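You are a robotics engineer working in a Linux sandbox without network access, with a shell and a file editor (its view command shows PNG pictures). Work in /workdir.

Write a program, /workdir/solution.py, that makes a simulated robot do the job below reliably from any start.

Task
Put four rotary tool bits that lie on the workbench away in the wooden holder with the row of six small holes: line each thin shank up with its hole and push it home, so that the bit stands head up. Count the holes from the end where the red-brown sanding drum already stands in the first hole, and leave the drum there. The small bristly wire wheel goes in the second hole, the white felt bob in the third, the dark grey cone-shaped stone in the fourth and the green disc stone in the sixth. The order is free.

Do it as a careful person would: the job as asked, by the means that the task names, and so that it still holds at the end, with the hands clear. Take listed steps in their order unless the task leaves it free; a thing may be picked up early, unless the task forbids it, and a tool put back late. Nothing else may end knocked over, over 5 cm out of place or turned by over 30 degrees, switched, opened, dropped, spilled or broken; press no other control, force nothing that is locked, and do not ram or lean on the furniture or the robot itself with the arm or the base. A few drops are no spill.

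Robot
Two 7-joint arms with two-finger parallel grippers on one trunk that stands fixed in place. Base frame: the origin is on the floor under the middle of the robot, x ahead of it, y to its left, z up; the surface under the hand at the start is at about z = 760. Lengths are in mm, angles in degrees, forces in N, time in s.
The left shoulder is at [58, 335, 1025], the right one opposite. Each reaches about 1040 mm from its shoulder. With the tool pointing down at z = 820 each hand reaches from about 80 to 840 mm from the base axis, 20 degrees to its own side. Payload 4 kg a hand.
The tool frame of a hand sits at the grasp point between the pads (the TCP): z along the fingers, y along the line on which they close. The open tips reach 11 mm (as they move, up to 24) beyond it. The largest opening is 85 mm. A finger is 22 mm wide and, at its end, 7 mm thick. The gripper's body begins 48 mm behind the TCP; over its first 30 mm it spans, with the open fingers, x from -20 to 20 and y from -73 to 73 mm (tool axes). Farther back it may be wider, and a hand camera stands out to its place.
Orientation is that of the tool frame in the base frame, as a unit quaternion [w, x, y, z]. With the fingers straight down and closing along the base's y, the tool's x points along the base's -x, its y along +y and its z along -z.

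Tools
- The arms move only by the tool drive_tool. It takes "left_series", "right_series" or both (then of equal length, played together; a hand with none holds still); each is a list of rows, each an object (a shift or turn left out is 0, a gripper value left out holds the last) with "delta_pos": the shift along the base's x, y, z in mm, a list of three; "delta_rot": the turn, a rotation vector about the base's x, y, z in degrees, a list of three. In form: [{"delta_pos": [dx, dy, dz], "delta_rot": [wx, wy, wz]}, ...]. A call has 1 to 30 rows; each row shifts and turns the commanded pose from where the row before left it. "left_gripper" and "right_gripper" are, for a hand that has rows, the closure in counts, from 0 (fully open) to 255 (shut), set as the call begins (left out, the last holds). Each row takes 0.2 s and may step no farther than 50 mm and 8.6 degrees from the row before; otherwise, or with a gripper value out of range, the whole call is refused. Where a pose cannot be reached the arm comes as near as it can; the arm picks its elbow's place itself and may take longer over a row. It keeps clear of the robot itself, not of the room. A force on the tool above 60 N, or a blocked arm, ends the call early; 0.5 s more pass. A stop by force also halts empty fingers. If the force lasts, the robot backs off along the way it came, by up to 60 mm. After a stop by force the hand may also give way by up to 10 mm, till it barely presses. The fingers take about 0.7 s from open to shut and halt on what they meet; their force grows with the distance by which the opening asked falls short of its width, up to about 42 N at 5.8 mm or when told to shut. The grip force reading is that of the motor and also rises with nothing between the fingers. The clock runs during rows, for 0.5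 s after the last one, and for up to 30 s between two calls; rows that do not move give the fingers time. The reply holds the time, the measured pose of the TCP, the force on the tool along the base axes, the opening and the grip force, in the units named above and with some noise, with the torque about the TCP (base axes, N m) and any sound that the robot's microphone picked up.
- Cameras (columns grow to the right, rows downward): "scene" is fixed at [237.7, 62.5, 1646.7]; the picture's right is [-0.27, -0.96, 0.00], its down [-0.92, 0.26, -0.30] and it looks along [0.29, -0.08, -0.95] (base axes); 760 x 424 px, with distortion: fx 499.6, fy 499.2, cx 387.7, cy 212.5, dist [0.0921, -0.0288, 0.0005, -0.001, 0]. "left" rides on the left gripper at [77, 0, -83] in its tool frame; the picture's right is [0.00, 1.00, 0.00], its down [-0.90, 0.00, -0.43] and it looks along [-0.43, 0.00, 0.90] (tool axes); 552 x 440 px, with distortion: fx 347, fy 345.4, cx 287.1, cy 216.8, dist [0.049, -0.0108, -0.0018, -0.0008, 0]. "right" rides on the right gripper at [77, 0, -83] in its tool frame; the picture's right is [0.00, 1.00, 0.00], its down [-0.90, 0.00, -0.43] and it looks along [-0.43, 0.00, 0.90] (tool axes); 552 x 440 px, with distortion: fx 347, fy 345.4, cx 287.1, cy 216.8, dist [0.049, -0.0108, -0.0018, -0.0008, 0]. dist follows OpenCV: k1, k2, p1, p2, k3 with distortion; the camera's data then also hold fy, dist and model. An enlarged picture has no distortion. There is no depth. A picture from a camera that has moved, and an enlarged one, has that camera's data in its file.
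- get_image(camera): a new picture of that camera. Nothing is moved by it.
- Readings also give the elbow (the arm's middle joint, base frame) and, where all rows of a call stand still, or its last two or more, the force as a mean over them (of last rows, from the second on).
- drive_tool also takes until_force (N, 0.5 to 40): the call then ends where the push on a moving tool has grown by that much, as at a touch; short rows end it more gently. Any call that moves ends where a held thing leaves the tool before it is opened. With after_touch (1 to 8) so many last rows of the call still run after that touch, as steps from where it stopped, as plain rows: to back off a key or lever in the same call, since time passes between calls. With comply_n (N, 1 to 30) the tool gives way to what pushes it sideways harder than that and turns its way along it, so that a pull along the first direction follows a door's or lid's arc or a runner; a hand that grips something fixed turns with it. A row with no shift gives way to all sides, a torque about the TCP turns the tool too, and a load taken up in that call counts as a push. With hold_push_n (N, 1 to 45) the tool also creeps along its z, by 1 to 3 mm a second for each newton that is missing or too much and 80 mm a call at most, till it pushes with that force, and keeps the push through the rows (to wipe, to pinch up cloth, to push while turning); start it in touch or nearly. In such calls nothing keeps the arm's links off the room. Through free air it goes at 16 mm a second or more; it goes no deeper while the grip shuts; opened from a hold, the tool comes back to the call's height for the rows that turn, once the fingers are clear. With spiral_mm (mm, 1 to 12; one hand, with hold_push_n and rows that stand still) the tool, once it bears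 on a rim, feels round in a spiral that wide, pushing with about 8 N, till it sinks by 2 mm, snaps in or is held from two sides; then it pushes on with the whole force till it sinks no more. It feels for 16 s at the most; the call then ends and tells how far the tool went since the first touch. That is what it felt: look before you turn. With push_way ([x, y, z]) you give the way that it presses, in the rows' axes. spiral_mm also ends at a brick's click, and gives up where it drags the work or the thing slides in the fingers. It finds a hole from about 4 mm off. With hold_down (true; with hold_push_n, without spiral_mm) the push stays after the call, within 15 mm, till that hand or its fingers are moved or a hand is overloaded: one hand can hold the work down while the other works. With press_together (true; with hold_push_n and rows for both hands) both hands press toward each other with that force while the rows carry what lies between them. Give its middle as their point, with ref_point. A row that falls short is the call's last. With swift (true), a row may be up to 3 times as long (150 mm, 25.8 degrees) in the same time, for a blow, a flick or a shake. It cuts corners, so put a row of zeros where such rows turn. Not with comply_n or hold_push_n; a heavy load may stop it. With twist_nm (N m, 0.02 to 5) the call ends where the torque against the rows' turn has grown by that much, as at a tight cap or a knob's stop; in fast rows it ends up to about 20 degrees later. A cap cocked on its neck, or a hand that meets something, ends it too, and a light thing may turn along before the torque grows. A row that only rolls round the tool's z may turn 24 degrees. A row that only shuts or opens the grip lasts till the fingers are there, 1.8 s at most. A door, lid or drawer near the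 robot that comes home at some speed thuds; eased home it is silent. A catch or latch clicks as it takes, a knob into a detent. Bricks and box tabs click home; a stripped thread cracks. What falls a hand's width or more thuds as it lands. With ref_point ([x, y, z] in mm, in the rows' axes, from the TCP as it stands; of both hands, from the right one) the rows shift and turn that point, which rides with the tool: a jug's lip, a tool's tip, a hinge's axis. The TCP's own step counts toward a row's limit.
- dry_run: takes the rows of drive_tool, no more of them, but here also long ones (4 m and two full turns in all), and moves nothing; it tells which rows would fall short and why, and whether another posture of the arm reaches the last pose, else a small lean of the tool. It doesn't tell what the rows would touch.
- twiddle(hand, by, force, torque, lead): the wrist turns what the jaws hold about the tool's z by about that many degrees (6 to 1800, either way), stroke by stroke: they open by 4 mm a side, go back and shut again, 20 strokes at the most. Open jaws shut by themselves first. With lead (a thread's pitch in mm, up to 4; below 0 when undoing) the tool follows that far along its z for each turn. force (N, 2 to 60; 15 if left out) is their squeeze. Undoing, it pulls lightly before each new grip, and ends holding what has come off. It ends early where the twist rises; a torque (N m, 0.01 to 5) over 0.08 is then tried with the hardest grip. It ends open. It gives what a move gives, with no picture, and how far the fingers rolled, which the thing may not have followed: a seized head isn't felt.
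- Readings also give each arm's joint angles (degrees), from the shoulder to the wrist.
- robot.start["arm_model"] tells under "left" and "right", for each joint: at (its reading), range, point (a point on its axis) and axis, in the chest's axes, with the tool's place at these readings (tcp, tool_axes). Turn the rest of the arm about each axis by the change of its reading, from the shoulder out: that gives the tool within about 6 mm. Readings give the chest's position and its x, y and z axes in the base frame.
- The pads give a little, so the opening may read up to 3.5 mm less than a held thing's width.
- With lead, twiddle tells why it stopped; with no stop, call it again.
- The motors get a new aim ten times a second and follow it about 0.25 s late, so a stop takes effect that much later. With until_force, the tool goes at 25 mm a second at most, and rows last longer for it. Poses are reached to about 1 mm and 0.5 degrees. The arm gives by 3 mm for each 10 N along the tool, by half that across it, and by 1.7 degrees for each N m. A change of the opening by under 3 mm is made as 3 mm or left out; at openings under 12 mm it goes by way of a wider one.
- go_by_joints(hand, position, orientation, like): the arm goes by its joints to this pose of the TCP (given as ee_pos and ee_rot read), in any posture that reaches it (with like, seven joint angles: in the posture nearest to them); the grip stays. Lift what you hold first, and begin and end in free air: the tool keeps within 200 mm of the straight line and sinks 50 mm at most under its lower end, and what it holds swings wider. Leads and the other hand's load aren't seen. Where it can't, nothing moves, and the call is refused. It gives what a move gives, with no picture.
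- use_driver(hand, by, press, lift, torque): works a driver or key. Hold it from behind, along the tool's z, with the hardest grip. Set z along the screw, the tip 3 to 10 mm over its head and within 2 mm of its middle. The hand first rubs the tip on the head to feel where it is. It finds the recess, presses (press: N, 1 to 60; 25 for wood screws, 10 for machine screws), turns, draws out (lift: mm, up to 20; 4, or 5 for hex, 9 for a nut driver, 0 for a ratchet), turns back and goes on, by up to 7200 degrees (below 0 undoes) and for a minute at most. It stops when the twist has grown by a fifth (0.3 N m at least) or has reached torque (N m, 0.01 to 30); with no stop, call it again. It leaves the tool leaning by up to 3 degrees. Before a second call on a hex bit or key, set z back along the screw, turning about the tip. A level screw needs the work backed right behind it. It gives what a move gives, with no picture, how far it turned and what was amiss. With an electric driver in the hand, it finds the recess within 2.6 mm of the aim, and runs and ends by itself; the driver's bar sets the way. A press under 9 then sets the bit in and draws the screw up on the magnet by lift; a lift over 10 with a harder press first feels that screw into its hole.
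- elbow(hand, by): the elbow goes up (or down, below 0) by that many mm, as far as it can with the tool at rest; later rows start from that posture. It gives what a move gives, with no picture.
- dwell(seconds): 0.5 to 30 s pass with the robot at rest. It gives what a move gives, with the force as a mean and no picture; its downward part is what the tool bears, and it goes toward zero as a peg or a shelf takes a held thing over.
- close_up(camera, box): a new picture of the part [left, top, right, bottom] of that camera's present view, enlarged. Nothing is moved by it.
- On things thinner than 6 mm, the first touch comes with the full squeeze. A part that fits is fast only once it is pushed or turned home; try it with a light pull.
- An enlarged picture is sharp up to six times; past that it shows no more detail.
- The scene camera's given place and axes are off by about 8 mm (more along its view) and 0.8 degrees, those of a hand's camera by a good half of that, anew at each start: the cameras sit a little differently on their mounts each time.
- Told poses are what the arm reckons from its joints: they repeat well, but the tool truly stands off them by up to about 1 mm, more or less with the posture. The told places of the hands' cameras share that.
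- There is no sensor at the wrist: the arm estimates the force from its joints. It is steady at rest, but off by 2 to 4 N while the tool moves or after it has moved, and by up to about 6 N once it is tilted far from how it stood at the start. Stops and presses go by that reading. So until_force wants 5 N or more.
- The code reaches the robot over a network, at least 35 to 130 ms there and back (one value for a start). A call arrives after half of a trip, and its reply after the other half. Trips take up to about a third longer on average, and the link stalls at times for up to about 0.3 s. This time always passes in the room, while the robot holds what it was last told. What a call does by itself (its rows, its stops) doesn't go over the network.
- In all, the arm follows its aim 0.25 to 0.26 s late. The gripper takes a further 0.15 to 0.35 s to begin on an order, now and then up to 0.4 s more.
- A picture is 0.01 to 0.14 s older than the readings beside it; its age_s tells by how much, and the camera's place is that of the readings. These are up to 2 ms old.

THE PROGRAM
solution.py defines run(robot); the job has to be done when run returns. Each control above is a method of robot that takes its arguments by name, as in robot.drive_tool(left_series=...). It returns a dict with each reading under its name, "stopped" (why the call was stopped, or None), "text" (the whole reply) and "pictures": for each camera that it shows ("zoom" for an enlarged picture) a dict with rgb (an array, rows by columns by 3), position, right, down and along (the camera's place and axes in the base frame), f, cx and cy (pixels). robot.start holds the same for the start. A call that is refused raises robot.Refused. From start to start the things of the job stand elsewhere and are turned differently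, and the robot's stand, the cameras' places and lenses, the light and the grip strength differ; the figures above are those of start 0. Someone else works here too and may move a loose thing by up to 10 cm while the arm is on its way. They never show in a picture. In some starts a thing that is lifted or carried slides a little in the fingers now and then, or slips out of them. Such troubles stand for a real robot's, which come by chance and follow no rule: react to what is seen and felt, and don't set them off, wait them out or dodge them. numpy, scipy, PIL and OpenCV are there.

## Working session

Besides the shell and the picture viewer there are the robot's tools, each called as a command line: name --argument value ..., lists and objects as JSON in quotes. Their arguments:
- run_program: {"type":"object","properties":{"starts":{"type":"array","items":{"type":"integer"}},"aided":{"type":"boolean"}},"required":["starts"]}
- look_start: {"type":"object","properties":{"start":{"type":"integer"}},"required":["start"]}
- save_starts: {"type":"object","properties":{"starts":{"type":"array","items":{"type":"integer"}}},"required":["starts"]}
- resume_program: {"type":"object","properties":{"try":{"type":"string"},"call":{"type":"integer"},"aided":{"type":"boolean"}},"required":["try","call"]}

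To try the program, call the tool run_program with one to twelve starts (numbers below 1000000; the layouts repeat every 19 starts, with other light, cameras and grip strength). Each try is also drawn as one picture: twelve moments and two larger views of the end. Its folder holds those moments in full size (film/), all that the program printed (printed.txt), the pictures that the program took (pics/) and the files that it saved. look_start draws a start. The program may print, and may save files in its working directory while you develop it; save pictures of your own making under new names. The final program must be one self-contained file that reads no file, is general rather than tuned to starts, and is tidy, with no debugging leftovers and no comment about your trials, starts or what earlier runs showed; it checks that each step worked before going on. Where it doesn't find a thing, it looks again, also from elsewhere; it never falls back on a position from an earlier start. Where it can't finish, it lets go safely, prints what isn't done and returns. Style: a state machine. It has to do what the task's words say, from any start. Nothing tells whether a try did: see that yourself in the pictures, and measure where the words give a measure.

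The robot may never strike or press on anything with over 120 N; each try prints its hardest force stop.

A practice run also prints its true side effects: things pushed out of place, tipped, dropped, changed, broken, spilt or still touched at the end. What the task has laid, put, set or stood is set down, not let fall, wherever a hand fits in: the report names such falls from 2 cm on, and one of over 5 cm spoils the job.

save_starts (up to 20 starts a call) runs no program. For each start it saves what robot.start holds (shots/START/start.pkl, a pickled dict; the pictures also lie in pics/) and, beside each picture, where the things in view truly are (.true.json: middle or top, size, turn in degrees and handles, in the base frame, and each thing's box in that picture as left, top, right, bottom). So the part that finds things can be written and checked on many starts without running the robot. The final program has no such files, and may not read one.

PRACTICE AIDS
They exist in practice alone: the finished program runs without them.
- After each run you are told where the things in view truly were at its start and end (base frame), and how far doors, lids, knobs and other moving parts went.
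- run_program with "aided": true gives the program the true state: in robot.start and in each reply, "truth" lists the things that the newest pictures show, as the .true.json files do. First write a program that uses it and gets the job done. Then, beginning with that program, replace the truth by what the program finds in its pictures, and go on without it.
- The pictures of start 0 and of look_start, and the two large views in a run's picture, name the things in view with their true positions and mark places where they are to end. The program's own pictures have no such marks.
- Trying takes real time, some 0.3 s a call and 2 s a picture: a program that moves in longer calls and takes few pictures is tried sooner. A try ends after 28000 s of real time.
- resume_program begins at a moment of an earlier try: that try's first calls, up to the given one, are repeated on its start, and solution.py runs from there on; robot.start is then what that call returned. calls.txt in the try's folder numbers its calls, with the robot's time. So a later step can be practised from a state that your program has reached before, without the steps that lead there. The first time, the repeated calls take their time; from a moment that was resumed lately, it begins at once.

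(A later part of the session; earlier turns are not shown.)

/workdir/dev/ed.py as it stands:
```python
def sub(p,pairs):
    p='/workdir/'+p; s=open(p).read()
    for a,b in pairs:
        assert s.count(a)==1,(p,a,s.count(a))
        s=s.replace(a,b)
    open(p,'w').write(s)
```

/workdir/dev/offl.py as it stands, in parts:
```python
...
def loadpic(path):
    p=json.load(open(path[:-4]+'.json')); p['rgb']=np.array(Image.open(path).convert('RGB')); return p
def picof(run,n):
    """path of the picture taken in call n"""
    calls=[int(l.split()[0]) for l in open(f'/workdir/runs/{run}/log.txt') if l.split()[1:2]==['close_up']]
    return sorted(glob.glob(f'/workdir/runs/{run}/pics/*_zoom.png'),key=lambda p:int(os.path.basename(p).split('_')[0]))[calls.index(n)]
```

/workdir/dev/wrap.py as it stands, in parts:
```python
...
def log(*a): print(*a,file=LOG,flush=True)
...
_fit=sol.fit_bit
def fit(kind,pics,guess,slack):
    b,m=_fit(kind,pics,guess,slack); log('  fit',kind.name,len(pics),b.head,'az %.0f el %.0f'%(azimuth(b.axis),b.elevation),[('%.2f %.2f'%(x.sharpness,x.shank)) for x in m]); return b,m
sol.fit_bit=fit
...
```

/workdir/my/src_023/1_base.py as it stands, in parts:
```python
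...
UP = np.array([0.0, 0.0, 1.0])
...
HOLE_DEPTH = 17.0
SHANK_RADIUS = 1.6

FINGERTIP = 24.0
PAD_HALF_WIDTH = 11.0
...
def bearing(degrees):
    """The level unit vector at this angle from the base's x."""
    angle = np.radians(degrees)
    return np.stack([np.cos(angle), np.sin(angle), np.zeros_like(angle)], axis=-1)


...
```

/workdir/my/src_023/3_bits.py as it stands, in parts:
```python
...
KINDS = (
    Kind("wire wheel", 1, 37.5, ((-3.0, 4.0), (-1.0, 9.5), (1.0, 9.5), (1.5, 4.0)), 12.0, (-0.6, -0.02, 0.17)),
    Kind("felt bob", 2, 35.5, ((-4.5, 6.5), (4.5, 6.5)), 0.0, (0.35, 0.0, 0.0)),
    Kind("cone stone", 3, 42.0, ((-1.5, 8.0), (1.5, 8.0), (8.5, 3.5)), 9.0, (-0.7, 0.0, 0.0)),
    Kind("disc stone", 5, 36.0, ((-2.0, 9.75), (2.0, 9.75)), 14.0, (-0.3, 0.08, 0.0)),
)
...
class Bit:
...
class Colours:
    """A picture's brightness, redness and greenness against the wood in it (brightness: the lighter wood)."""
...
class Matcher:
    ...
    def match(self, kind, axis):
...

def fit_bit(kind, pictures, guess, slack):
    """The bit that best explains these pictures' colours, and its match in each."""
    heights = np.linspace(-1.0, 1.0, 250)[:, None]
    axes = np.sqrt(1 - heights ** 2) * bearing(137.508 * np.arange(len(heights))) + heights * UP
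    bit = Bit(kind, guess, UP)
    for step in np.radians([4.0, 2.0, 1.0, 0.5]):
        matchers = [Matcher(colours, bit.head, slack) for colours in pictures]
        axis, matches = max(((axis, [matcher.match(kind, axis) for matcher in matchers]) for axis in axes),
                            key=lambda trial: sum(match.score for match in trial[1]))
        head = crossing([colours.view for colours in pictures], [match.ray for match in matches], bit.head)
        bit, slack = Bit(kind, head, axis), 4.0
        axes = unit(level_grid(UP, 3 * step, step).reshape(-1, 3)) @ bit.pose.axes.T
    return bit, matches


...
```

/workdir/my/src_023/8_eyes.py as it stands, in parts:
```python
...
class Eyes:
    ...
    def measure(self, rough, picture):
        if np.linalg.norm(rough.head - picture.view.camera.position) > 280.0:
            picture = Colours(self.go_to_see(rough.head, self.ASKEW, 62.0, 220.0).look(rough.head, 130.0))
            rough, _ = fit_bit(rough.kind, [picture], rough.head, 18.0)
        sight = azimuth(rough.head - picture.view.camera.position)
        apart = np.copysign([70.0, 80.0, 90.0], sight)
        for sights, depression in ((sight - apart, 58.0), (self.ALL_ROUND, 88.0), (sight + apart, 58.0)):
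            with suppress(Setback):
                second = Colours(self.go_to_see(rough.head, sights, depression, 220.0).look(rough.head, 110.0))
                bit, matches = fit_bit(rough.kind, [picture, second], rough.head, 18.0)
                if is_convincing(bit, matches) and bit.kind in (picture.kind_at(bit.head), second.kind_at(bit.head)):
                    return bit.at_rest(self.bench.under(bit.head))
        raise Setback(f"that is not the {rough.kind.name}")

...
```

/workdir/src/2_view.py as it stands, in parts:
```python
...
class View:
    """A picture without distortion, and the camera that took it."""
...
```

View /workdir/my/m.png

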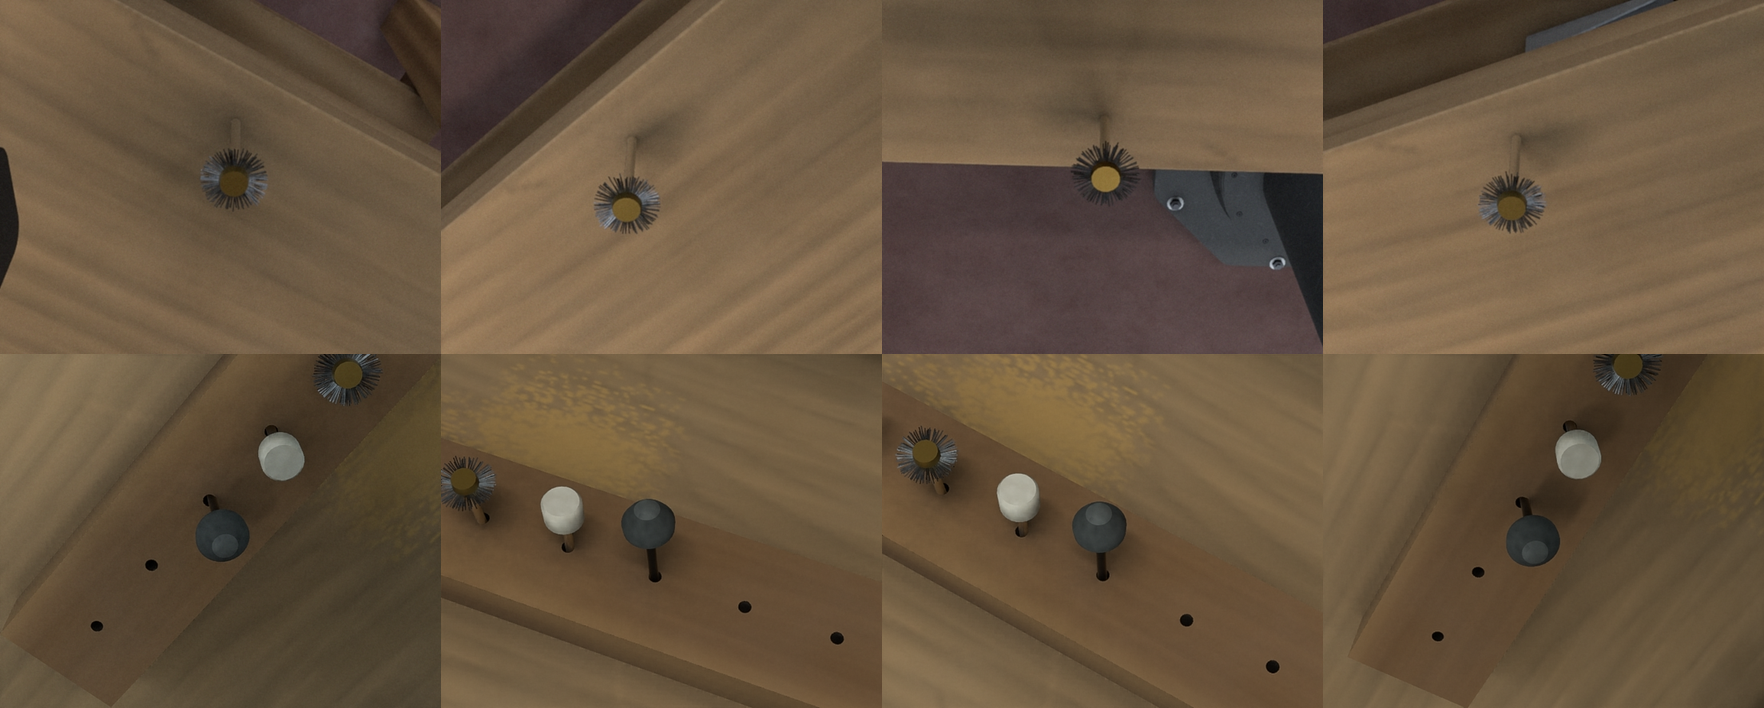

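```bash
cd /workdir/dev; cat > e1.py <<'E'
from ed import sub
sub('src/3_bits.py',[
('''def fit_bit(kind, pictures, guess, slack):
    """The bit that best explains these pictures' colours, and its match in each."""
    heights = np.linspace(-1.0, 1.0, 250)[:, None]
    axes = np.sqrt(1 - heights ** 2) * bearing(137.508 * np.arange(len(heights))) + heights * UP
    bit = Bit(kind, guess, UP)
''','''def fit_bit(kind, pictures, guess, slack, upright=False):
    """The bit that best explains these pictures' colours, and its match in each."""
    heights = np.linspace(1.0, -1.0, 1 if upright else 250)[:, None]
    axes = np.sqrt(1 - heights ** 2) * bearing(137.508 * np.arange(len(heights))) + heights * UP
    bit = Bit(kind, guess, UP)
'''),
])
sub('src/8_eyes.py',[
('''                bit, matches = fit_bit(rough.kind, [picture, second], rough.head, 18.0)
''','''                bit, matches = fit_bit(rough.kind, [picture, second], rough.head, 18.0)
                if bit.head[2] > self.bench.height + UPRIGHT_HEIGHT:
                    bit, matches = fit_bit(bit.kind, [picture, second], bit.head, 6.0, upright=True)
'''),
])
sub('src/1_base.py',[
('''SHANK_RADIUS = 1.6
''','''SHANK_RADIUS = 1.6
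UPRIGHT_HEIGHT = 35.0   # only an upright bit has its head this high over the bench
'''),
])
sub('dev/wrap.py',[('def fit(kind,pics,guess,slack):\n    b,m=_fit(kind,pics,guess,slack);','def fit(kind,pics,guess,slack,**k):\n    b,m=_fit(kind,pics,guess,slack,**k);')])
E
python e1.py; bash build.sh; rm e1.py
cat > t20.py <<'E'
from offl import *
import re
# all two-view fits with a high head: free fit against upright fit
out=[]
for d in sorted(glob.glob('/workdir/runs/02[345]_start*')):
    run=os.path.basename(d); L=open(d+'/log.txt').read().split('\n'); pics=[]; err=None; st=''
    for l in L:
        if l.startswith('  cal'):
            err={k:np.array(eval('['+v+']')) for k,v in re.findall(r"'(left|right)': array\(\[(.*?)\]",l)}; hol=np.array(eval(re.search(r'first_hole=array\((\[.*?\])',l).group(1)))
        if l.startswith('=='): st=l.split()[1]
        if l.split()[1:2]==['close_up']: last=(int(l.split()[0]),'left' if "'left'" in l else 'right')
        m=re.match(r'  fit (\w+ \w+) (\d) \[(.*?)\] az (\S+) el (\S+)',l)
        if m:
            if m.group(2)=='1': first=last; continue
            head=np.array(m.group(3).split(),float)
            if head[2]<793: continue
            kind=[k for k in KINDS if k.name==m.group(1)][0]
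            P=[Colours(View(loadpic(picof(run,n)),err[s])) for n,s in(first,last)]
            b,M=fit_bit(kind,P,head,6.0,upright=True)
            out.append((st,kind.hole,head[2]-hol[2]+22,b.head[2]-hol[2]-(kind.seated_height if st=='verify' else kind.reach-22),b.elevation,min(x.sharpness for x in M),float(m.group(5))))
            if abs(out[-1][3])>2.5 or out[-1][6]<78 or b.elevation<78: print(run,last,out[-1][:2],np.array(out[-1][2:]))
for st in('find','verify'):
    for h in(1,2,3,5):
        A=np.array([o[2:] for o in out if o[:2]==(st,h)])
        if len(A): print(st,h,len(A),A.min(0),A.max(0))
E
time python t20.py
```

```text
024_start41 (85, 'left') ('find', 1) [ 37.54   0.77  86.41   0.9  -68.  ]
025_start59 (122, 'left') ('verify', 1) [44.85  2.37 75.94  0.86 75.  ]
025_start60 (84, 'left') ('find', 1) [39.8   2.21 80.94  0.87 53.  ]
025_start60 (149, 'left') ('verify', 1) [44.43  1.58 75.88  0.87 75.  ]
025_start64 (252, 'left') ('verify', 3) [ 49.34   2.17  80.64   0.9  -50.  ]
025_start64 (263, 'left') ('find', 3) [ 48.     6.33  81.47   0.91 -45.  ]
025_start65 (78, 'left') ('find', 1) [ 38.67   2.03  82.01   0.87 -83.  ]
find 1 16 [ 37.05  -1.04  78.5    0.85 -83.  ] [40.22  2.21 86.84  0.91 87.  ]
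find 3 1 [ 48.     6.33  81.47   0.91 -45.  ] [ 48.     6.33  81.47   0.91 -45.  ]
verify 1 15 [41.99 -0.5  75.88  0.85 75.  ] [44.85  2.37 87.77  0.9  89.  ]
verify 2 15 [38.1  -2.26 78.76  0.86 80.  ] [41.82  1.08 90.    0.9  89.  ]
verify 3 16 [ 46.58  -1.11  80.64   0.9  -50.  ] [49.46  2.42 89.    0.93 89.  ]
verify 5 15 [38.46 -2.27 84.63  0.93 83.  ] [43.22  1.89 90.    0.94 90.  ]
real	0m38.582s
user	0m37.804s
sys	0m0.280s
```

run_program --starts '[57,67,68,69,70,71,72,73,74,75]'

```text
start 57: the program ran to its end; ended at 522 s after 328 calls; force stops 0; side effects: none; picture: runs/026_start57/film.png
truly, at the start (base frame, mm): wire brush wheel middle [463.0, 25.0, 779.0], turned -126.0 degrees; bit holder second hole top [640.0, 148.0, 765.0], turned -90.0 degrees; felt polishing bob middle [520.0, 120.0, 766.0], turned 0.0 degrees; bit holder third hole top [640.0, 116.0, 765.0], turned -90.0 degrees; cone grinding stone middle [555.0, 0.0, 765.0], turned -90.0 degrees; bit holder fourth hole top [640.0, 84.0, 765.0], turned -90.0 degrees; disc grinding stone middle [598.0, -120.0, 766.0], turned -90.0 degrees; bit holder sixth hole top [640.0, 20.0, 765.0], turned -90.0 degrees; sanding drum middle [640.0, 180.0, 786.0], turned -90.0 degrees; bit holder middle [640.0, 100.0, 771.0], turned -90.0 degrees; wood scrap middle [705.0, -220.0, 769.0], turned -70.0 degrees; engraving burr middle [529.0, -400.0, 762.0], turned -90.0 degrees; rotary tool cord middle [776.0, 447.0, 767.0]
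truly, at the end (base frame, mm): wire brush wheel middle [640.0, 148.0, 784.0], turned 144.0 degrees; bit holder second hole top [640.0, 148.0, 765.0], turned -90.0 degrees; felt polishing bob middle [641.0, 116.0, 785.0], turned 175.0 degrees; bit holder third hole top [640.0, 116.0, 765.0], turned -90.0 degrees; cone grinding stone middle [640.0, 84.0, 790.0], turned 2.0 degrees; bit holder fourth hole top [640.0, 84.0, 765.0], turned -90.0 degrees; disc grinding stone middle [639.0, 21.0, 784.0], turned -5.0 degrees; bit holder sixth hole top [640.0, 20.0, 765.0], turned -90.0 degrees; pencil middle [480.0, -500.0, 764.0], turned -90.0 degrees; engraving burr middle [529.0, -400.0, 762.0], turned -90.0 degrees; drill bit middle [571.0, -410.0, 761.0], turned -90.0 degrees; pine offcut middle [710.0, -360.0, 769.0], turned -87.0 degrees; rotary tool cord middle [776.0, 447.0, 767.0]; sanding drum middle [640.0, 180.0, 786.0], turned -90.0 degrees; wood scrap middle [705.0, -220.0, 769.0], turned -70.0 degrees
truly, parts that move: rotary tool speed dial turns from 0 (shut) to 180 (open) degrees: 120 at the start, 120 to 120 on the way, 120 at the end; rotary tool power switch slides from 0 (shut) to 13 (open) mm: 0 at the start, 0 to 0 on the way, 0 at the end; shaft lock button slides from 0 (shut) to 3 (open) mm: -0 at the start, -0 to -0 on the way, -0 at the end; g clamp screw bar turns from 0 (shut) to -200 (open) degrees: 0 at the start, 0 to 0 on the way, 0 at the end; depth guide thumb screw turns from 0 (shut) to 180 (open) degrees: 0 at the start, 0 to 0 on the way, 0 at the end; depth guide bell slides from 0 (shut) to 12 (open) mm: -0 at the start, -0 to -0 on the way, -0 at the end
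the wire wheel stands in hole 2
the felt bob stands in hole 3
the cone stone stands in hole 4
the disc stone stands in hole 6

start 67: the program ran to its end; ended at 423 s after 294 calls; force stops 0; side effects: none; picture: runs/026_start67/film.png
truly, at the start (base frame, mm): wire brush wheel middle [307.0, 189.0, 779.0], turned -156.0 degrees; bit holder second hole top [540.0, 98.0, 765.0], turned -90.0 degrees; felt polishing bob middle [420.0, 70.0, 766.0], turned 0.0 degrees; bit holder third hole top [540.0, 66.0, 765.0], turned -90.0 degrees; cone grinding stone middle [455.0, -50.0, 765.0], turned -90.0 degrees; bit holder fourth hole top [540.0, 34.0, 765.0], turned -90.0 degrees; disc grinding stone middle [498.0, -170.0, 766.0], turned -90.0 degrees; bit holder sixth hole top [540.0, -30.0, 765.0], turned -90.0 degrees; sanding drum middle [540.0, 130.0, 786.0], turned -90.0 degrees; wood scrap middle [605.0, -270.0, 769.0], turned -70.0 degrees; depth guide thumb screw middle [739.0, -152.0, 819.0], turned to 0.0 degrees (shut 0.0, open 180.0); shaft lock button middle [732.0, -124.0, 806.0], slid to -0.0 (shut 0.0, open 3.0); bit holder middle [540.0, 50.0, 771.0], turned -90.0 degrees; rotary tool power switch middle [712.0, -44.0, 815.0], slid to 0.0 (shut 0.0, open 13.0); rotary tool speed dial middle [704.0, -11.0, 816.0], turned to 120.0 degrees (shut 0.0, open 180.0); depth guide middle [739.0, -150.0, 789.0], turned -166.0 degrees
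truly, at the end (base frame, mm): wire brush wheel middle [539.0, 99.0, 785.0], turned 114.0 degrees; bit holder second hole top [540.0, 98.0, 765.0], turned -90.0 degrees; felt polishing bob middle [540.0, 65.0, 785.0], turned -163.0 degrees; bit holder third hole top [540.0, 66.0, 765.0], turned -90.0 degrees; cone grinding stone middle [541.0, 33.0, 790.0], turned 14.0 degrees; bit holder fourth hole top [540.0, 34.0, 765.0], turned -90.0 degrees; disc grinding stone middle [541.0, -30.0, 784.0], turned 12.0 degrees; bit holder sixth hole top [540.0, -30.0, 765.0], turned -90.0 degrees; drill bit middle [471.0, -460.0, 761.0], turned -90.0 degrees; engraving burr middle [429.0, -450.0, 762.0], turned -90.0 degrees; pine offcut middle [610.0, -410.0, 769.0], turned -87.0 degrees; g clamp screw bar middle [593.0, -584.0, 771.0], turned to 0.0 degrees (shut 0.0, open -200.0); pencil middle [380.0, -550.0, 764.0], turned -90.0 degrees; rotary tool cord middle [676.0, 397.0, 767.0]; g clamp pad middle [593.0, -659.0, 771.0], slid to 0.0 (shut -39.0, open 39.0); g clamp middle [622.0, -658.0, 771.0], turned -90.0 degrees
truly, parts that move: depth guide thumb screw turns from 0 (shut) to 180 (open) degrees: 0 at the start, 0 to 0 on the way, 0 at the end; shaft lock button slides from 0 (shut) to 3 (open) mm: -0 at the start, -0 to -0 on the way, -0 at the end; rotary tool power switch slides from 0 (shut) to 13 (open) mm: 0 at the start, 0 to 0 on the way, 0 at the end; rotary tool speed dial turns from 0 (shut) to 180 (open) degrees: 120 at the start, 120 to 120 on the way, 120 at the end; depth guide bell slides from 0 (shut) to 12 (open) mm: -0 at the start, -0 to -0 on the way, -0 at the end; g clamp screw bar turns from 0 (shut) to -200 (open) degrees: 0 at the start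, 0 to 0 on the way, 0 at the end; g clamp pad slides from -39 (shut) to 39 (open) mm: 0 at the start, 0 to 0 on the way, 0 at the end
the wire wheel stands in hole 2
the felt bob stands in hole 3
the cone stone stands in hole 4
the disc stone stands in hole 6

start 68: the program ran to its end; ended at 457 s after 301 calls; force stops 0; side effects: none; picture: runs/026_start68/film.png
truly, at the start (base frame, mm): wire brush wheel middle [446.0, 24.0, 779.0], turned -40.0 degrees; bit holder second hole top [590.0, 148.0, 765.0], turned -90.0 degrees; felt polishing bob middle [470.0, 120.0, 766.0], turned 0.0 degrees; bit holder third hole top [590.0, 116.0, 765.0], turned -90.0 degrees; cone grinding stone middle [505.0, 0.0, 765.0], turned -90.0 degrees; bit holder fourth hole top [590.0, 84.0, 765.0], turned -90.0 degrees; disc grinding stone middle [548.0, -120.0, 766.0], turned -90.0 degrees; bit holder sixth hole top [590.0, 20.0, 765.0], turned -90.0 degrees; sanding drum middle [590.0, 180.0, 786.0], turned -90.0 degrees; bit holder middle [590.0, 100.0, 771.0], turned -90.0 degrees; wood scrap middle [655.0, -220.0, 769.0], turned -70.0 degrees; rotary tool speed dial middle [754.0, 39.0, 816.0], turned to 120.0 degrees (shut 0.0, open 180.0); engraving burr middle [479.0, -400.0, 762.0], turned -90.0 degrees; rotary tool power switch middle [762.0, 6.0, 815.0], slid to 0.0 (shut 0.0, open 13.0); rotary tool cord middle [726.0, 447.0, 767.0]; drill bit middle [521.0, -410.0, 761.0], turned -90.0 degrees
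truly, at the end (base frame, mm): wire brush wheel middle [590.0, 148.0, 784.0], turned -151.0 degrees; bit holder second hole top [590.0, 148.0, 765.0], turned -90.0 degrees; felt polishing bob middle [591.0, 115.0, 785.0], turned 175.0 degrees; bit holder third hole top [590.0, 116.0, 765.0], turned -90.0 degrees; cone grinding stone middle [589.0, 84.0, 791.0], turned 11.0 degrees; bit holder fourth hole top [590.0, 84.0, 765.0], turned -90.0 degrees; disc grinding stone middle [591.0, 20.0, 784.0], turned 2.0 degrees; bit holder sixth hole top [590.0, 20.0, 765.0], turned -90.0 degrees; drill bit middle [521.0, -410.0, 761.0], turned -90.0 degrees; pencil middle [430.0, -500.0, 764.0], turned -90.0 degrees; engraving burr middle [479.0, -400.0, 762.0], turned -90.0 degrees; g clamp screw bar middle [643.0, -534.0, 771.0], turned to 0.0 degrees (shut 0.0, open -200.0); g clamp pad middle [643.0, -609.0, 771.0], slid to 0.0 (shut -39.0, open 39.0); pine offcut middle [660.0, -360.0, 769.0], turned -87.0 degrees; g clamp middle [672.0, -608.0, 771.0], turned -90.0 degrees; rotary tool cord middle [726.0, 447.0, 767.0]
truly, parts that move: rotary tool speed dial turns from 0 (shut) to 180 (open) degrees: 120 at the start, 120 to 120 on the way, 120 at the end; rotary tool power switch slides from 0 (shut) to 13 (open) mm: 0 at the start, 0 to 0 on the way, 0 at the end; depth guide thumb screw turns from 0 (shut) to 180 (open) degrees: 0 at the start, 0 to 0 on the way, 0 at the end; shaft lock button slides from 0 (shut) to 3 (open) mm: -0 at the start, -0 to -0 on the way, -0 at the end; g clamp screw bar turns from 0 (shut) to -200 (open) degrees: 0 at the start, 0 to 0 on the way, 0 at the end; depth guide bell slides from 0 (shut) to 12 (open) mm: -0 at the start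, -0 to -0 on the way, -0 at the end; g clamp pad slides from -39 (shut) to 39 (open) mm: 0 at the start, 0 to 0 on the way, 0 at the end
the wire wheel stands in hole 2
the felt bob stands in hole 3
the cone stone stands in hole 4
the disc stone stands in hole 6

start 69: the program ran to its end; ended at 508 s after 361 calls; force stops 0; side effects: none; picture: runs/026_start69/film.png
truly, at the start (base frame, mm): wire brush wheel middle [500.0, 235.0, 779.0], turned 113.0 degrees; bit holder second hole top [640.0, 48.0, 765.0], turned -90.0 degrees; felt polishing bob middle [520.0, 20.0, 766.0], turned 0.0 degrees; bit holder third hole top [640.0, 16.0, 765.0], turned -90.0 degrees; cone grinding stone middle [555.0, -100.0, 765.0], turned -90.0 degrees; bit holder fourth hole top [640.0, -16.0, 765.0], turned -90.0 degrees; disc grinding stone middle [598.0, -220.0, 766.0], turned -90.0 degrees; bit holder sixth hole top [640.0, -80.0, 765.0], turned -90.0 degrees; sanding drum middle [640.0, 80.0, 786.0], turned -90.0 degrees; bit holder middle [640.0, 0.0, 771.0], turned -90.0 degrees; wood scrap middle [705.0, -320.0, 769.0], turned -70.0 degrees; engraving burr middle [529.0, -500.0, 762.0], turned -90.0 degrees; drill bit middle [571.0, -510.0, 761.0], turned -90.0 degrees; depth guide thumb screw middle [839.0, -202.0, 819.0], turned to 0.0 degrees (shut 0.0, open 180.0); rotary tool power switch middle [812.0, -94.0, 815.0], slid to 0.0 (shut 0.0, open 13.0); pine offcut middle [710.0, -460.0, 769.0], turned -87.0 degrees
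truly, at the end (base frame, mm): wire brush wheel middle [640.0, 49.0, 784.0], turned -8.0 degrees; bit holder second hole top [640.0, 48.0, 765.0], turned -90.0 degrees; felt polishing bob middle [639.0, 15.0, 785.0], turned 166.0 degrees; bit holder third hole top [640.0, 16.0, 765.0], turned -90.0 degrees; cone grinding stone middle [640.0, -16.0, 790.0], turned -30.0 degrees; bit holder fourth hole top [640.0, -16.0, 765.0], turned -90.0 degrees; disc grinding stone middle [640.0, -80.0, 784.0], turned -6.0 degrees; bit holder sixth hole top [640.0, -80.0, 765.0], turned -90.0 degrees; engraving burr middle [529.0, -500.0, 762.0], turned -90.0 degrees; drill bit middle [571.0, -510.0, 761.0], turned -90.0 degrees; pencil middle [480.0, -600.0, 764.0], turned -90.0 degrees; pine offcut middle [710.0, -460.0, 769.0], turned -87.0 degrees; wood scrap middle [705.0, -320.0, 769.0], turned -70.0 degrees; rotary tool cord middle [776.0, 348.0, 767.0]
truly, parts that move: depth guide thumb screw turns from 0 (shut) to 180 (open) degrees: 0 at the start, 0 to 0 on the way, 0 at the end; rotary tool power switch slides from 0 (shut) to 13 (open) mm: 0 at the start, 0 to 0 on the way, 0 at the end; g clamp screw bar turns from 0 (shut) to -200 (open) degrees: 0 at the start, 0 to 0 on the way, 0 at the end; rotary tool speed dial turns from 0 (shut) to 180 (open) degrees: 120 at the start, 120 to 120 on the way, 120 at the end; shaft lock button slides from 0 (shut) to 3 (open) mm: -0 at the start, -0 to -0 on the way, -0 at the end; depth guide bell slides from 0 (shut) to 12 (open) mm: -0 at the start, -0 to -0 on the way, -0 at the end
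the wire wheel stands in hole 2
the felt bob stands in hole 3
the cone stone stands in hole 4
take: the disc stone is not where it was
the disc stone stands in hole 6

start 70: the program ran to its end; ended at 480 s after 328 calls; force stops 0; side effects: none; picture: runs/026_start70/film.png
truly, at the start (base frame, mm): wire brush wheel middle [436.0, 123.0, 779.0], turned -33.0 degrees; bit holder second hole top [590.0, 98.0, 765.0], turned -90.0 degrees; felt polishing bob middle [470.0, 70.0, 766.0], turned 0.0 degrees; bit holder third hole top [590.0, 66.0, 765.0], turned -90.0 degrees; cone grinding stone middle [505.0, -50.0, 765.0], turned -90.0 degrees; bit holder fourth hole top [590.0, 34.0, 765.0], turned -90.0 degrees; disc grinding stone middle [548.0, -170.0, 766.0], turned -90.0 degrees; bit holder sixth hole top [590.0, -30.0, 765.0], turned -90.0 degrees; sanding drum middle [590.0, 130.0, 786.0], turned -90.0 degrees; bit holder middle [590.0, 50.0, 771.0], turned -90.0 degrees; wood scrap middle [655.0, -270.0, 769.0], turned -70.0 degrees; engraving burr middle [479.0, -450.0, 762.0], turned -90.0 degrees; pine offcut middle [660.0, -410.0, 769.0], turned -87.0 degrees; depth guide thumb screw middle [789.0, -152.0, 819.0], turned to 0.0 degrees (shut 0.0, open 180.0); drill bit middle [521.0, -460.0, 761.0], turned -90.0 degrees; rotary tool cord middle [726.0, 397.0, 767.0]
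truly, at the end (base frame, mm): wire brush wheel middle [588.0, 99.0, 784.0], turned -122.0 degrees; bit holder second hole top [589.0, 98.0, 765.0], turned -89.0 degrees; felt polishing bob middle [589.0, 65.0, 785.0], turned 166.0 degrees; bit holder third hole top [589.0, 66.0, 765.0], turned -89.0 degrees; cone grinding stone middle [590.0, 33.0, 790.0], turned 3.0 degrees; bit holder fourth hole top [589.0, 34.0, 765.0], turned -89.0 degrees; disc grinding stone middle [589.0, -30.0, 784.0], turned -21.0 degrees; bit holder sixth hole top [590.0, -30.0, 765.0], turned -89.0 degrees; drill bit middle [521.0, -460.0, 761.0], turned -90.0 degrees; engraving burr middle [479.0, -450.0, 762.0], turned -90.0 degrees; pencil middle [430.0, -550.0, 764.0], turned -90.0 degrees; pine offcut middle [660.0, -410.0, 769.0], turned -87.0 degrees; g clamp screw bar middle [643.0, -584.0, 771.0], turned to 0.0 degrees (shut 0.0, open -200.0); g clamp pad middle [643.0, -659.0, 771.0], slid to 0.0 (shut -39.0, open 39.0); rotary tool cord middle [726.0, 397.0, 767.0]; g clamp middle [672.0, -658.0, 771.0], turned -90.0 degrees
truly, parts that move: depth guide thumb screw turns from 0 (shut) to 180 (open) degrees: 0 at the start, 0 to 0 on the way, 0 at the end; shaft lock button slides from 0 (shut) to 3 (open) mm: -0 at the start, -0 to -0 on the way, -0 at the end; rotary tool power switch slides from 0 (shut) to 13 (open) mm: 0 at the start, 0 to 0 on the way, 0 at the end; rotary tool speed dial turns from 0 (shut) to 180 (open) degrees: 120 at the start, 120 to 120 on the way, 120 at the end; g clamp screw bar turns from 0 (shut) to -200 (open) degrees: 0 at the start, 0 to 0 on the way, 0 at the end; depth guide bell slides from 0 (shut) to 12 (open) mm: -0 at the start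, -0 to -0 on the way, -0 at the end; g clamp pad slides from -39 (shut) to 39 (open) mm: 0 at the start, 0 to 0 on the way, 0 at the end
the wire wheel stands in hole 2
the felt bob stands in hole 3
the cone stone stands in hole 4
the disc stone stands in hole 6

start 71: the program ran to its end; ended at 478 s after 320 calls; force stops 0; side effects: none; picture: runs/026_start71/film.png
truly, at the start (base frame, mm): wire brush wheel middle [411.0, 267.0, 779.0], turned 85.0 degrees; bit holder second hole top [640.0, 98.0, 765.0], turned -90.0 degrees; felt polishing bob middle [520.0, 70.0, 766.0], turned 0.0 degrees; bit holder third hole top [640.0, 66.0, 765.0], turned -90.0 degrees; cone grinding stone middle [555.0, -50.0, 765.0], turned -90.0 degrees; bit holder fourth hole top [640.0, 34.0, 765.0], turned -90.0 degrees; disc grinding stone middle [598.0, -170.0, 766.0], turned -90.0 degrees; bit holder sixth hole top [640.0, -30.0, 765.0], turned -90.0 degrees; sanding drum middle [640.0, 130.0, 786.0], turned -90.0 degrees; bit holder middle [640.0, 50.0, 771.0], turned -90.0 degrees; rotary tool cord middle [776.0, 398.0, 767.0]; wood scrap middle [705.0, -270.0, 769.0], turned -70.0 degrees; engraving burr middle [529.0, -450.0, 762.0], turned -90.0 degrees
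truly, at the end (base frame, mm): wire brush wheel middle [639.0, 98.0, 784.0], turned -38.0 degrees; bit holder second hole top [639.0, 98.0, 765.0], turned -90.0 degrees; felt polishing bob middle [639.0, 66.0, 785.0], turned -158.0 degrees; bit holder third hole top [639.0, 66.0, 765.0], turned -90.0 degrees; cone grinding stone middle [639.0, 33.0, 790.0], turned -2.0 degrees; bit holder fourth hole top [639.0, 34.0, 765.0], turned -90.0 degrees; disc grinding stone middle [639.0, -30.0, 784.0], turned 1.0 degrees; bit holder sixth hole top [639.0, -30.0, 765.0], turned -90.0 degrees; engraving burr middle [529.0, -450.0, 762.0], turned -90.0 degrees; pencil middle [480.0, -550.0, 764.0], turned -90.0 degrees; drill bit middle [571.0, -460.0, 761.0], turned -90.0 degrees; g clamp screw bar middle [693.0, -584.0, 771.0], turned to 0.0 degrees (shut 0.0, open -200.0); pine offcut middle [710.0, -410.0, 769.0], turned -87.0 degrees; rotary tool cord middle [776.0, 398.0, 767.0]; g clamp middle [722.0, -658.0, 771.0], turned -90.0 degrees; wood scrap middle [705.0, -270.0, 769.0], turned -70.0 degrees
truly, parts that move: rotary tool speed dial turns from 0 (shut) to 180 (open) degrees: 120 at the start, 120 to 120 on the way, 120 at the end; rotary tool power switch slides from 0 (shut) to 13 (open) mm: 0 at the start, 0 to 0 on the way, 0 at the end; shaft lock button slides from 0 (shut) to 3 (open) mm: -0 at the start, -0 to -0 on the way, -0 at the end; depth guide thumb screw turns from 0 (shut) to 180 (open) degrees: 0 at the start, 0 to 0 on the way, 0 at the end; g clamp screw bar turns from 0 (shut) to -200 (open) degrees: 0 at the start, 0 to 0 on the way, 0 at the end; depth guide bell slides from 0 (shut) to 12 (open) mm: -0 at the start, -0 to -0 on the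 way, -0 at the end
the wire wheel stands in hole 2
the felt bob stands in hole 3
the cone stone stands in hole 4
the disc stone stands in hole 6

start 72: the program ran to its end; ended at 512 s after 320 calls; force stops 0; side effects: none; picture: runs/026_start72/film.png
truly, at the start (base frame, mm): wire brush wheel middle [615.0, 184.0, 779.0], turned -125.0 degrees; bit holder second hole top [640.0, 48.0, 765.0], turned -90.0 degrees; felt polishing bob middle [520.0, 20.0, 766.0], turned 0.0 degrees; bit holder third hole top [640.0, 16.0, 765.0], turned -90.0 degrees; cone grinding stone middle [555.0, -100.0, 765.0], turned -90.0 degrees; bit holder fourth hole top [640.0, -16.0, 765.0], turned -90.0 degrees; disc grinding stone middle [598.0, -220.0, 766.0], turned -90.0 degrees; bit holder sixth hole top [640.0, -80.0, 765.0], turned -90.0 degrees; sanding drum middle [640.0, 80.0, 786.0], turned -90.0 degrees; bit holder middle [640.0, 0.0, 771.0], turned -90.0 degrees; wood scrap middle [705.0, -320.0, 769.0], turned -70.0 degrees; rotary tool power switch middle [812.0, -94.0, 815.0], slid to 0.0 (shut 0.0, open 13.0); rotary tool speed dial middle [804.0, -61.0, 816.0], turned to 120.0 degrees (shut 0.0, open 180.0); shaft lock button middle [832.0, -174.0, 806.0], slid to -0.0 (shut 0.0, open 3.0); depth guide thumb screw middle [839.0, -202.0, 819.0], turned to 0.0 degrees (shut 0.0, open 180.0); rotary tool middle [813.0, -97.0, 786.0], turned -166.0 degrees
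truly, at the end (base frame, mm): wire brush wheel middle [639.0, 48.0, 784.0], turned 115.0 degrees; bit holder second hole top [640.0, 48.0, 765.0], turned -90.0 degrees; felt polishing bob middle [639.0, 15.0, 785.0], turned -164.0 degrees; bit holder third hole top [639.0, 16.0, 765.0], turned -90.0 degrees; cone grinding stone middle [639.0, -16.0, 790.0], turned 4.0 degrees; bit holder fourth hole top [639.0, -16.0, 765.0], turned -90.0 degrees; disc grinding stone middle [638.0, -80.0, 784.0], turned 0.0 degrees; bit holder sixth hole top [639.0, -80.0, 765.0], turned -90.0 degrees; engraving burr middle [529.0, -500.0, 762.0], turned -90.0 degrees; drill bit middle [571.0, -510.0, 761.0], turned -90.0 degrees; pencil middle [480.0, -600.0, 764.0], turned -90.0 degrees; rotary tool cord middle [776.0, 347.0, 767.0]
truly, parts that move: rotary tool power switch slides from 0 (shut) to 13 (open) mm: 0 at the start, 0 to 0 on the way, 0 at the end; rotary tool speed dial turns from 0 (shut) to 180 (open) degrees: 120 at the start, 120 to 120 on the way, 120 at the end; shaft lock button slides from 0 (shut) to 3 (open) mm: -0 at the start, -0 to -0 on the way, -0 at the end; depth guide thumb screw turns from 0 (shut) to 180 (open) degrees: 0 at the start, 0 to 0 on the way, 0 at the end; depth guide bell slides from 0 (shut) to 12 (open) mm: -0 at the start, -0 to -0 on the way, -0 at the end
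the wire wheel stands in hole 2
the felt bob stands in hole 3
the cone stone stands in hole 4
the disc stone stands in hole 6

start 73: the program ran to its end; ended at 433 s after 287 calls; force stops 0; side effects: none; picture: runs/026_start73/film.png
truly, at the start (base frame, mm): wire brush wheel middle [526.0, 188.0, 779.0], turned -65.0 degrees; bit holder second hole top [540.0, 98.0, 765.0], turned -90.0 degrees; felt polishing bob middle [420.0, 70.0, 766.0], turned 0.0 degrees; bit holder third hole top [540.0, 66.0, 765.0], turned -90.0 degrees; cone grinding stone middle [455.0, -50.0, 765.0], turned -90.0 degrees; bit holder fourth hole top [540.0, 34.0, 765.0], turned -90.0 degrees; disc grinding stone middle [498.0, -170.0, 766.0], turned -90.0 degrees; bit holder sixth hole top [540.0, -30.0, 765.0], turned -90.0 degrees; sanding drum middle [540.0, 130.0, 786.0], turned -90.0 degrees; bit holder middle [540.0, 50.0, 771.0], turned -90.0 degrees; rotary tool cord middle [676.0, 397.0, 767.0]; wood scrap middle [605.0, -270.0, 769.0], turned -70.0 degrees; rotary tool speed dial middle [704.0, -11.0, 816.0], turned to 120.0 degrees (shut 0.0, open 180.0); depth guide thumb screw middle [739.0, -152.0, 819.0], turned to 0.0 degrees (shut 0.0, open 180.0); rotary tool power switch middle [712.0, -44.0, 815.0], slid to 0.0 (shut 0.0, open 13.0); shaft lock button middle [732.0, -124.0, 806.0], slid to -0.0 (shut 0.0, open 3.0)
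truly, at the end (base frame, mm): wire brush wheel middle [540.0, 98.0, 784.0], turned 174.0 degrees; bit holder second hole top [540.0, 98.0, 765.0], turned -90.0 degrees; felt polishing bob middle [540.0, 65.0, 785.0], turned 177.0 degrees; bit holder third hole top [540.0, 66.0, 765.0], turned -90.0 degrees; cone grinding stone middle [540.0, 34.0, 790.0], turned 20.0 degrees; bit holder fourth hole top [540.0, 34.0, 765.0], turned -90.0 degrees; disc grinding stone middle [540.0, -30.0, 784.0], turned 11.0 degrees; bit holder sixth hole top [540.0, -30.0, 765.0], turned -90.0 degrees; drill bit middle [471.0, -460.0, 761.0], turned -90.0 degrees; engraving burr middle [429.0, -450.0, 762.0], turned -90.0 degrees; pine offcut middle [610.0, -410.0, 769.0], turned -87.0 degrees; g clamp screw bar middle [593.0, -584.0, 771.0], turned to 0.0 degrees (shut 0.0, open -200.0); pencil middle [380.0, -550.0, 764.0], turned -90.0 degrees; rotary tool cord middle [676.0, 397.0, 767.0]; g clamp pad middle [593.0, -659.0, 771.0], slid to 0.0 (shut -39.0, open 39.0); g clamp middle [622.0, -658.0, 771.0], turned -90.0 degrees
truly, parts that move: rotary tool speed dial turns from 0 (shut) to 180 (open) degrees: 120 at the start, 120 to 120 on the way, 120 at the end; depth guide thumb screw turns from 0 (shut) to 180 (open) degrees: 0 at the start, 0 to 0 on the way, 0 at the end; rotary tool power switch slides from 0 (shut) to 13 (open) mm: 0 at the start, 0 to 0 on the way, 0 at the end; shaft lock button slides from 0 (shut) to 3 (open) mm: -0 at the start, -0 to -0 on the way, -0 at the end; g clamp screw bar turns from 0 (shut) to -200 (open) degrees: 0 at the start, 0 to 0 on the way, 0 at the end; g clamp pad slides from -39 (shut) to 39 (open) mm: 0 at the start, 0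 to 0 on the way, 0 at the end; depth guide bell slides from 0 (shut) to 12 (open) mm: -0 at the start, -0 to -0 on the way, -0 at the end
the wire wheel stands in hole 2
the felt bob stands in hole 3
the cone stone stands in hole 4
the disc stone stands in hole 6

start 74: the program ran to its end; ended at 427 s after 307 calls; force stops 0; side effects: none; picture: runs/026_start74/film.png
truly, at the start (base frame, mm): wire brush wheel middle [423.0, 196.0, 779.0], turned 158.0 degrees; bit holder second hole top [540.0, 148.0, 765.0], turned -90.0 degrees; felt polishing bob middle [420.0, 120.0, 766.0], turned 0.0 degrees; bit holder third hole top [540.0, 116.0, 765.0], turned -90.0 degrees; cone grinding stone middle [455.0, 0.0, 765.0], turned -90.0 degrees; bit holder fourth hole top [540.0, 84.0, 765.0], turned -90.0 degrees; disc grinding stone middle [498.0, -120.0, 766.0], turned -90.0 degrees; bit holder sixth hole top [540.0, 20.0, 765.0], turned -90.0 degrees; sanding drum middle [540.0, 180.0, 786.0], turned -90.0 degrees; rotary tool cord middle [676.0, 447.0, 767.0]; bit holder middle [540.0, 100.0, 771.0], turned -90.0 degrees; wood scrap middle [605.0, -220.0, 769.0], turned -70.0 degrees; depth guide thumb screw middle [739.0, -102.0, 819.0], turned to 0.0 degrees (shut 0.0, open 180.0); rotary tool power switch middle [712.0, 6.0, 815.0], slid to 0.0 (shut 0.0, open 13.0); shaft lock button middle [732.0, -74.0, 806.0], slid to -0.0 (shut 0.0, open 3.0); rotary tool speed dial middle [704.0, 39.0, 816.0], turned to 120.0 degrees (shut 0.0, open 180.0)
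truly, at the end (base frame, mm): wire brush wheel middle [540.0, 148.0, 784.0], turned 39.0 degrees; bit holder second hole top [540.0, 148.0, 765.0], turned -90.0 degrees; felt polishing bob middle [540.0, 116.0, 785.0], turned -164.0 degrees; bit holder third hole top [540.0, 116.0, 765.0], turned -90.0 degrees; cone grinding stone middle [540.0, 83.0, 790.0], turned 7.0 degrees; bit holder fourth hole top [540.0, 84.0, 765.0], turned -90.0 degrees; disc grinding stone middle [540.0, 19.0, 784.0], turned 0.0 degrees; bit holder sixth hole top [540.0, 20.0, 765.0], turned -90.0 degrees; g clamp screw bar middle [593.0, -534.0, 771.0], turned to 0.0 degrees (shut 0.0, open -200.0); drill bit middle [471.0, -410.0, 761.0], turned -90.0 degrees; engraving burr middle [429.0, -400.0, 762.0], turned -90.0 degrees; pencil middle [380.0, -500.0, 764.0], turned -90.0 degrees; g clamp pad middle [593.0, -609.0, 771.0], slid to 0.0 (shut -39.0, open 39.0); pine offcut middle [610.0, -360.0, 769.0], turned -87.0 degrees; rotary tool cord middle [676.0, 447.0, 767.0]; g clamp middle [622.0, -608.0, 771.0], turned -90.0 degrees
truly, parts that move: depth guide thumb screw turns from 0 (shut) to 180 (open) degrees: 0 at the start, 0 to 0 on the way, 0 at the end; rotary tool power switch slides from 0 (shut) to 13 (open) mm: 0 at the start, 0 to 0 on the way, 0 at the end; shaft lock button slides from 0 (shut) to 3 (open) mm: -0 at the start, -0 to -0 on the way, -0 at the end; rotary tool speed dial turns from 0 (shut) to 180 (open) degrees: 120 at the start, 120 to 120 on the way, 120 at the end; g clamp screw bar turns from 0 (shut) to -200 (open) degrees: 0 at the start, 0 to 0 on the way, 0 at the end; depth guide bell slides from 0 (shut) to 12 (open) mm: -0 at the start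, -0 to -0 on the way, -0 at the end; g clamp pad slides from -39 (shut) to 39 (open) mm: 0 at the start, 0 to 0 on the way, 0 at the end
the wire wheel stands in hole 2
the felt bob stands in hole 3
the cone stone stands in hole 4
the disc stone stands in hole 6

start 75: the program ran to its end; ended at 431 s after 302 calls; force stops 0; side effects: none; picture: runs/026_start75/film.png
truly, at the start (base frame, mm): wire brush wheel middle [452.0, 423.0, 779.0], turned -52.0 degrees; bit holder second hole top [540.0, 148.0, 765.0], turned -90.0 degrees; felt polishing bob middle [420.0, 120.0, 766.0], turned 0.0 degrees; bit holder third hole top [540.0, 116.0, 765.0], turned -90.0 degrees; cone grinding stone middle [455.0, 0.0, 765.0], turned -90.0 degrees; bit holder fourth hole top [540.0, 84.0, 765.0], turned -90.0 degrees; disc grinding stone middle [498.0, -120.0, 766.0], turned -90.0 degrees; bit holder sixth hole top [540.0, 20.0, 765.0], turned -90.0 degrees; sanding drum middle [540.0, 180.0, 786.0], turned -90.0 degrees; wood scrap middle [605.0, -220.0, 769.0], turned -70.0 degrees; bit holder middle [540.0, 100.0, 771.0], turned -90.0 degrees; depth guide thumb screw middle [739.0, -102.0, 819.0], turned to 0.0 degrees (shut 0.0, open 180.0); rotary tool power switch middle [712.0, 6.0, 815.0], slid to 0.0 (shut 0.0, open 13.0); shaft lock button middle [732.0, -74.0, 806.0], slid to -0.0 (shut 0.0, open 3.0); rotary tool speed dial middle [704.0, 39.0, 816.0], turned to 120.0 degrees (shut 0.0, open 180.0); depth guide middle [739.0, -100.0, 789.0], turned -166.0 degrees
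truly, at the end (base frame, mm): wire brush wheel middle [540.0, 148.0, 784.0], turned -113.0 degrees; bit holder second hole top [540.0, 148.0, 765.0], turned -90.0 degrees; felt polishing bob middle [541.0, 116.0, 785.0], turned -169.0 degrees; bit holder third hole top [540.0, 116.0, 765.0], turned -90.0 degrees; cone grinding stone middle [540.0, 84.0, 790.0], turned 18.0 degrees; bit holder fourth hole top [540.0, 84.0, 765.0], turned -90.0 degrees; disc grinding stone middle [540.0, 20.0, 784.0], turned 11.0 degrees; bit holder sixth hole top [540.0, 20.0, 765.0], turned -90.0 degrees; g clamp screw bar middle [593.0, -534.0, 771.0], turned to 0.0 degrees (shut 0.0, open -200.0); drill bit middle [471.0, -410.0, 761.0], turned -90.0 degrees; engraving burr middle [429.0, -400.0, 762.0], turned -90.0 degrees; pencil middle [380.0, -500.0, 764.0], turned -90.0 degrees; g clamp pad middle [593.0, -609.0, 771.0], slid to 0.0 (shut -39.0, open 39.0); pine offcut middle [610.0, -360.0, 769.0], turned -87.0 degrees; rotary tool cord middle [676.0, 447.0, 767.0]; g clamp middle [622.0, -608.0, 771.0], turned -90.0 degrees
truly, parts that move: depth guide thumb screw turns from 0 (shut) to 180 (open) degrees: 0 at the start, 0 to 0 on the way, 0 at the end; rotary tool power switch slides from 0 (shut) to 13 (open) mm: 0 at the start, 0 to 0 on the way, 0 at the end; shaft lock button slides from 0 (shut) to 3 (open) mm: -0 at the start, -0 to -0 on the way, -0 at the end; rotary tool speed dial turns from 0 (shut) to 180 (open) degrees: 120 at the start, 120 to 120 on the way, 120 at the end; g clamp screw bar turns from 0 (shut) to -200 (open) degrees: 0 at the start, 0 to 0 on the way, 0 at the end; depth guide bell slides from 0 (shut) to 12 (open) mm: -0 at the start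, -0 to -0 on the way, -0 at the end; g clamp pad slides from -39 (shut) to 39 (open) mm: 0 at the start, 0 to 0 on the way, 0 at the end
the wire wheel stands in hole 2
the felt bob stands in hole 3
the cone stone stands in hole 4
the disc stone stands in hole 6
```

```bash
cd /workdir; python dev/summ.py 026; awk '/== find disc/{c++} c>=1' runs/026_start69/log.txt | grep -v "dry\|elbow\|drive" | head -24 | cut -c1-170
```

```text
026_start57 pics 65 swings 4 finds 4 inspects 1
026_start67 pics 69 swings 1 finds 4 inspects 1
026_start68 pics 63 swings 1 finds 4 inspects 1
026_start69 pics 93 swings 3 finds 5 inspects 1
     offset [-1.31 -3.48  0.  ] 0.84 0.70
     offset None 0.93 0.52
     take: the disc stone is not where it was
026_start70 pics 67 swings 0 finds 4 inspects 1
     rim x3 cone stone tip [-0.32 -1.09 10.45]
     rim x1 disc stone tip [ 0.88 -0.53 10.61]
026_start71 pics 74 swings 3 finds 4 inspects 1
     rim x1 wire wheel tip [ 0.62 -0.71 10.76]
026_start72 pics 68 swings 5 finds 4 inspects 1
     rim x1 disc stone tip [-0.27 -0.45 10.92]
026_start73 pics 63 swings 0 finds 4 inspects 1
026_start74 pics 65 swings 0 finds 4 inspects 1
026_start75 pics 70 swings 0 finds 4 inspects 1
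== find disc stone 
273 close_up {'camera': 'right', 'box': [0, 0, 552, 440]}
274 close_up {'camera': 'right', 'box': [169, 130, 385, 303]}
  fit disc stone 1 [ 610.86 -212.39  782.25] az 4 el 29 ['0.85 0.78']
279 close_up {'camera': 'right', 'box': [175, 196, 397, 373]}
  fit disc stone 2 [ 619.   -217.36  766.16] az -1 el 14 ['0.88 0.83', '0.88 0.77']
== take disc stone grip [ 618.84 -217.36  788.27] [ -1. 100.] 89.61963105743472
283 t399.9 go_by r 0 {'hand': 'right'} [ 510.2 -480.1 1010.1] [ 0. 85.] gap 85.1 F [-1.6 -0.4  1. ] J [-24  21  -5  87   0  67  19]  
287 close_up {'camera': 'right', 'box': [178, 81, 404, 262]}
  offset None 0.93 0.52
## take: the disc stone is not where it was
== recover disc stone 
291 close_up {'camera': 'right', 'box': [0, 0, 552, 440]}
  holder Holder(first_hole=array([641.06,  78.22, 783.73]), direction=-90.53140423675053) [0.61, 0.57, 0.88, 0.68]
== find disc stone 
296 close_up {'camera': 'right', 'box': [0, 0, 552, 440]}
297 close_up {'camera': 'right', 'box': [175, 121, 411, 309]}
  fit disc stone 1 [ 611.97 -215.62  782.23] az 4 el 27 ['0.86 0.77']
302 close_up {'camera': 'right', 'box': [176, 196, 398, 373]}
  fit disc stone 2 [ 615.71 -219.97  770.58] az -1 el 16 ['0.90 0.81', '0.90 0.78']
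== take disc stone grip [ 619.44 -220.01  789.13] [ -1. 115.] 89.46859576324947
307 close_up {'camera': 'right', 'box': [168, 42, 417, 241]}
  offset [-0.01 -1.5   0.  ] 0.91 0.57
== carry disc stone 
```

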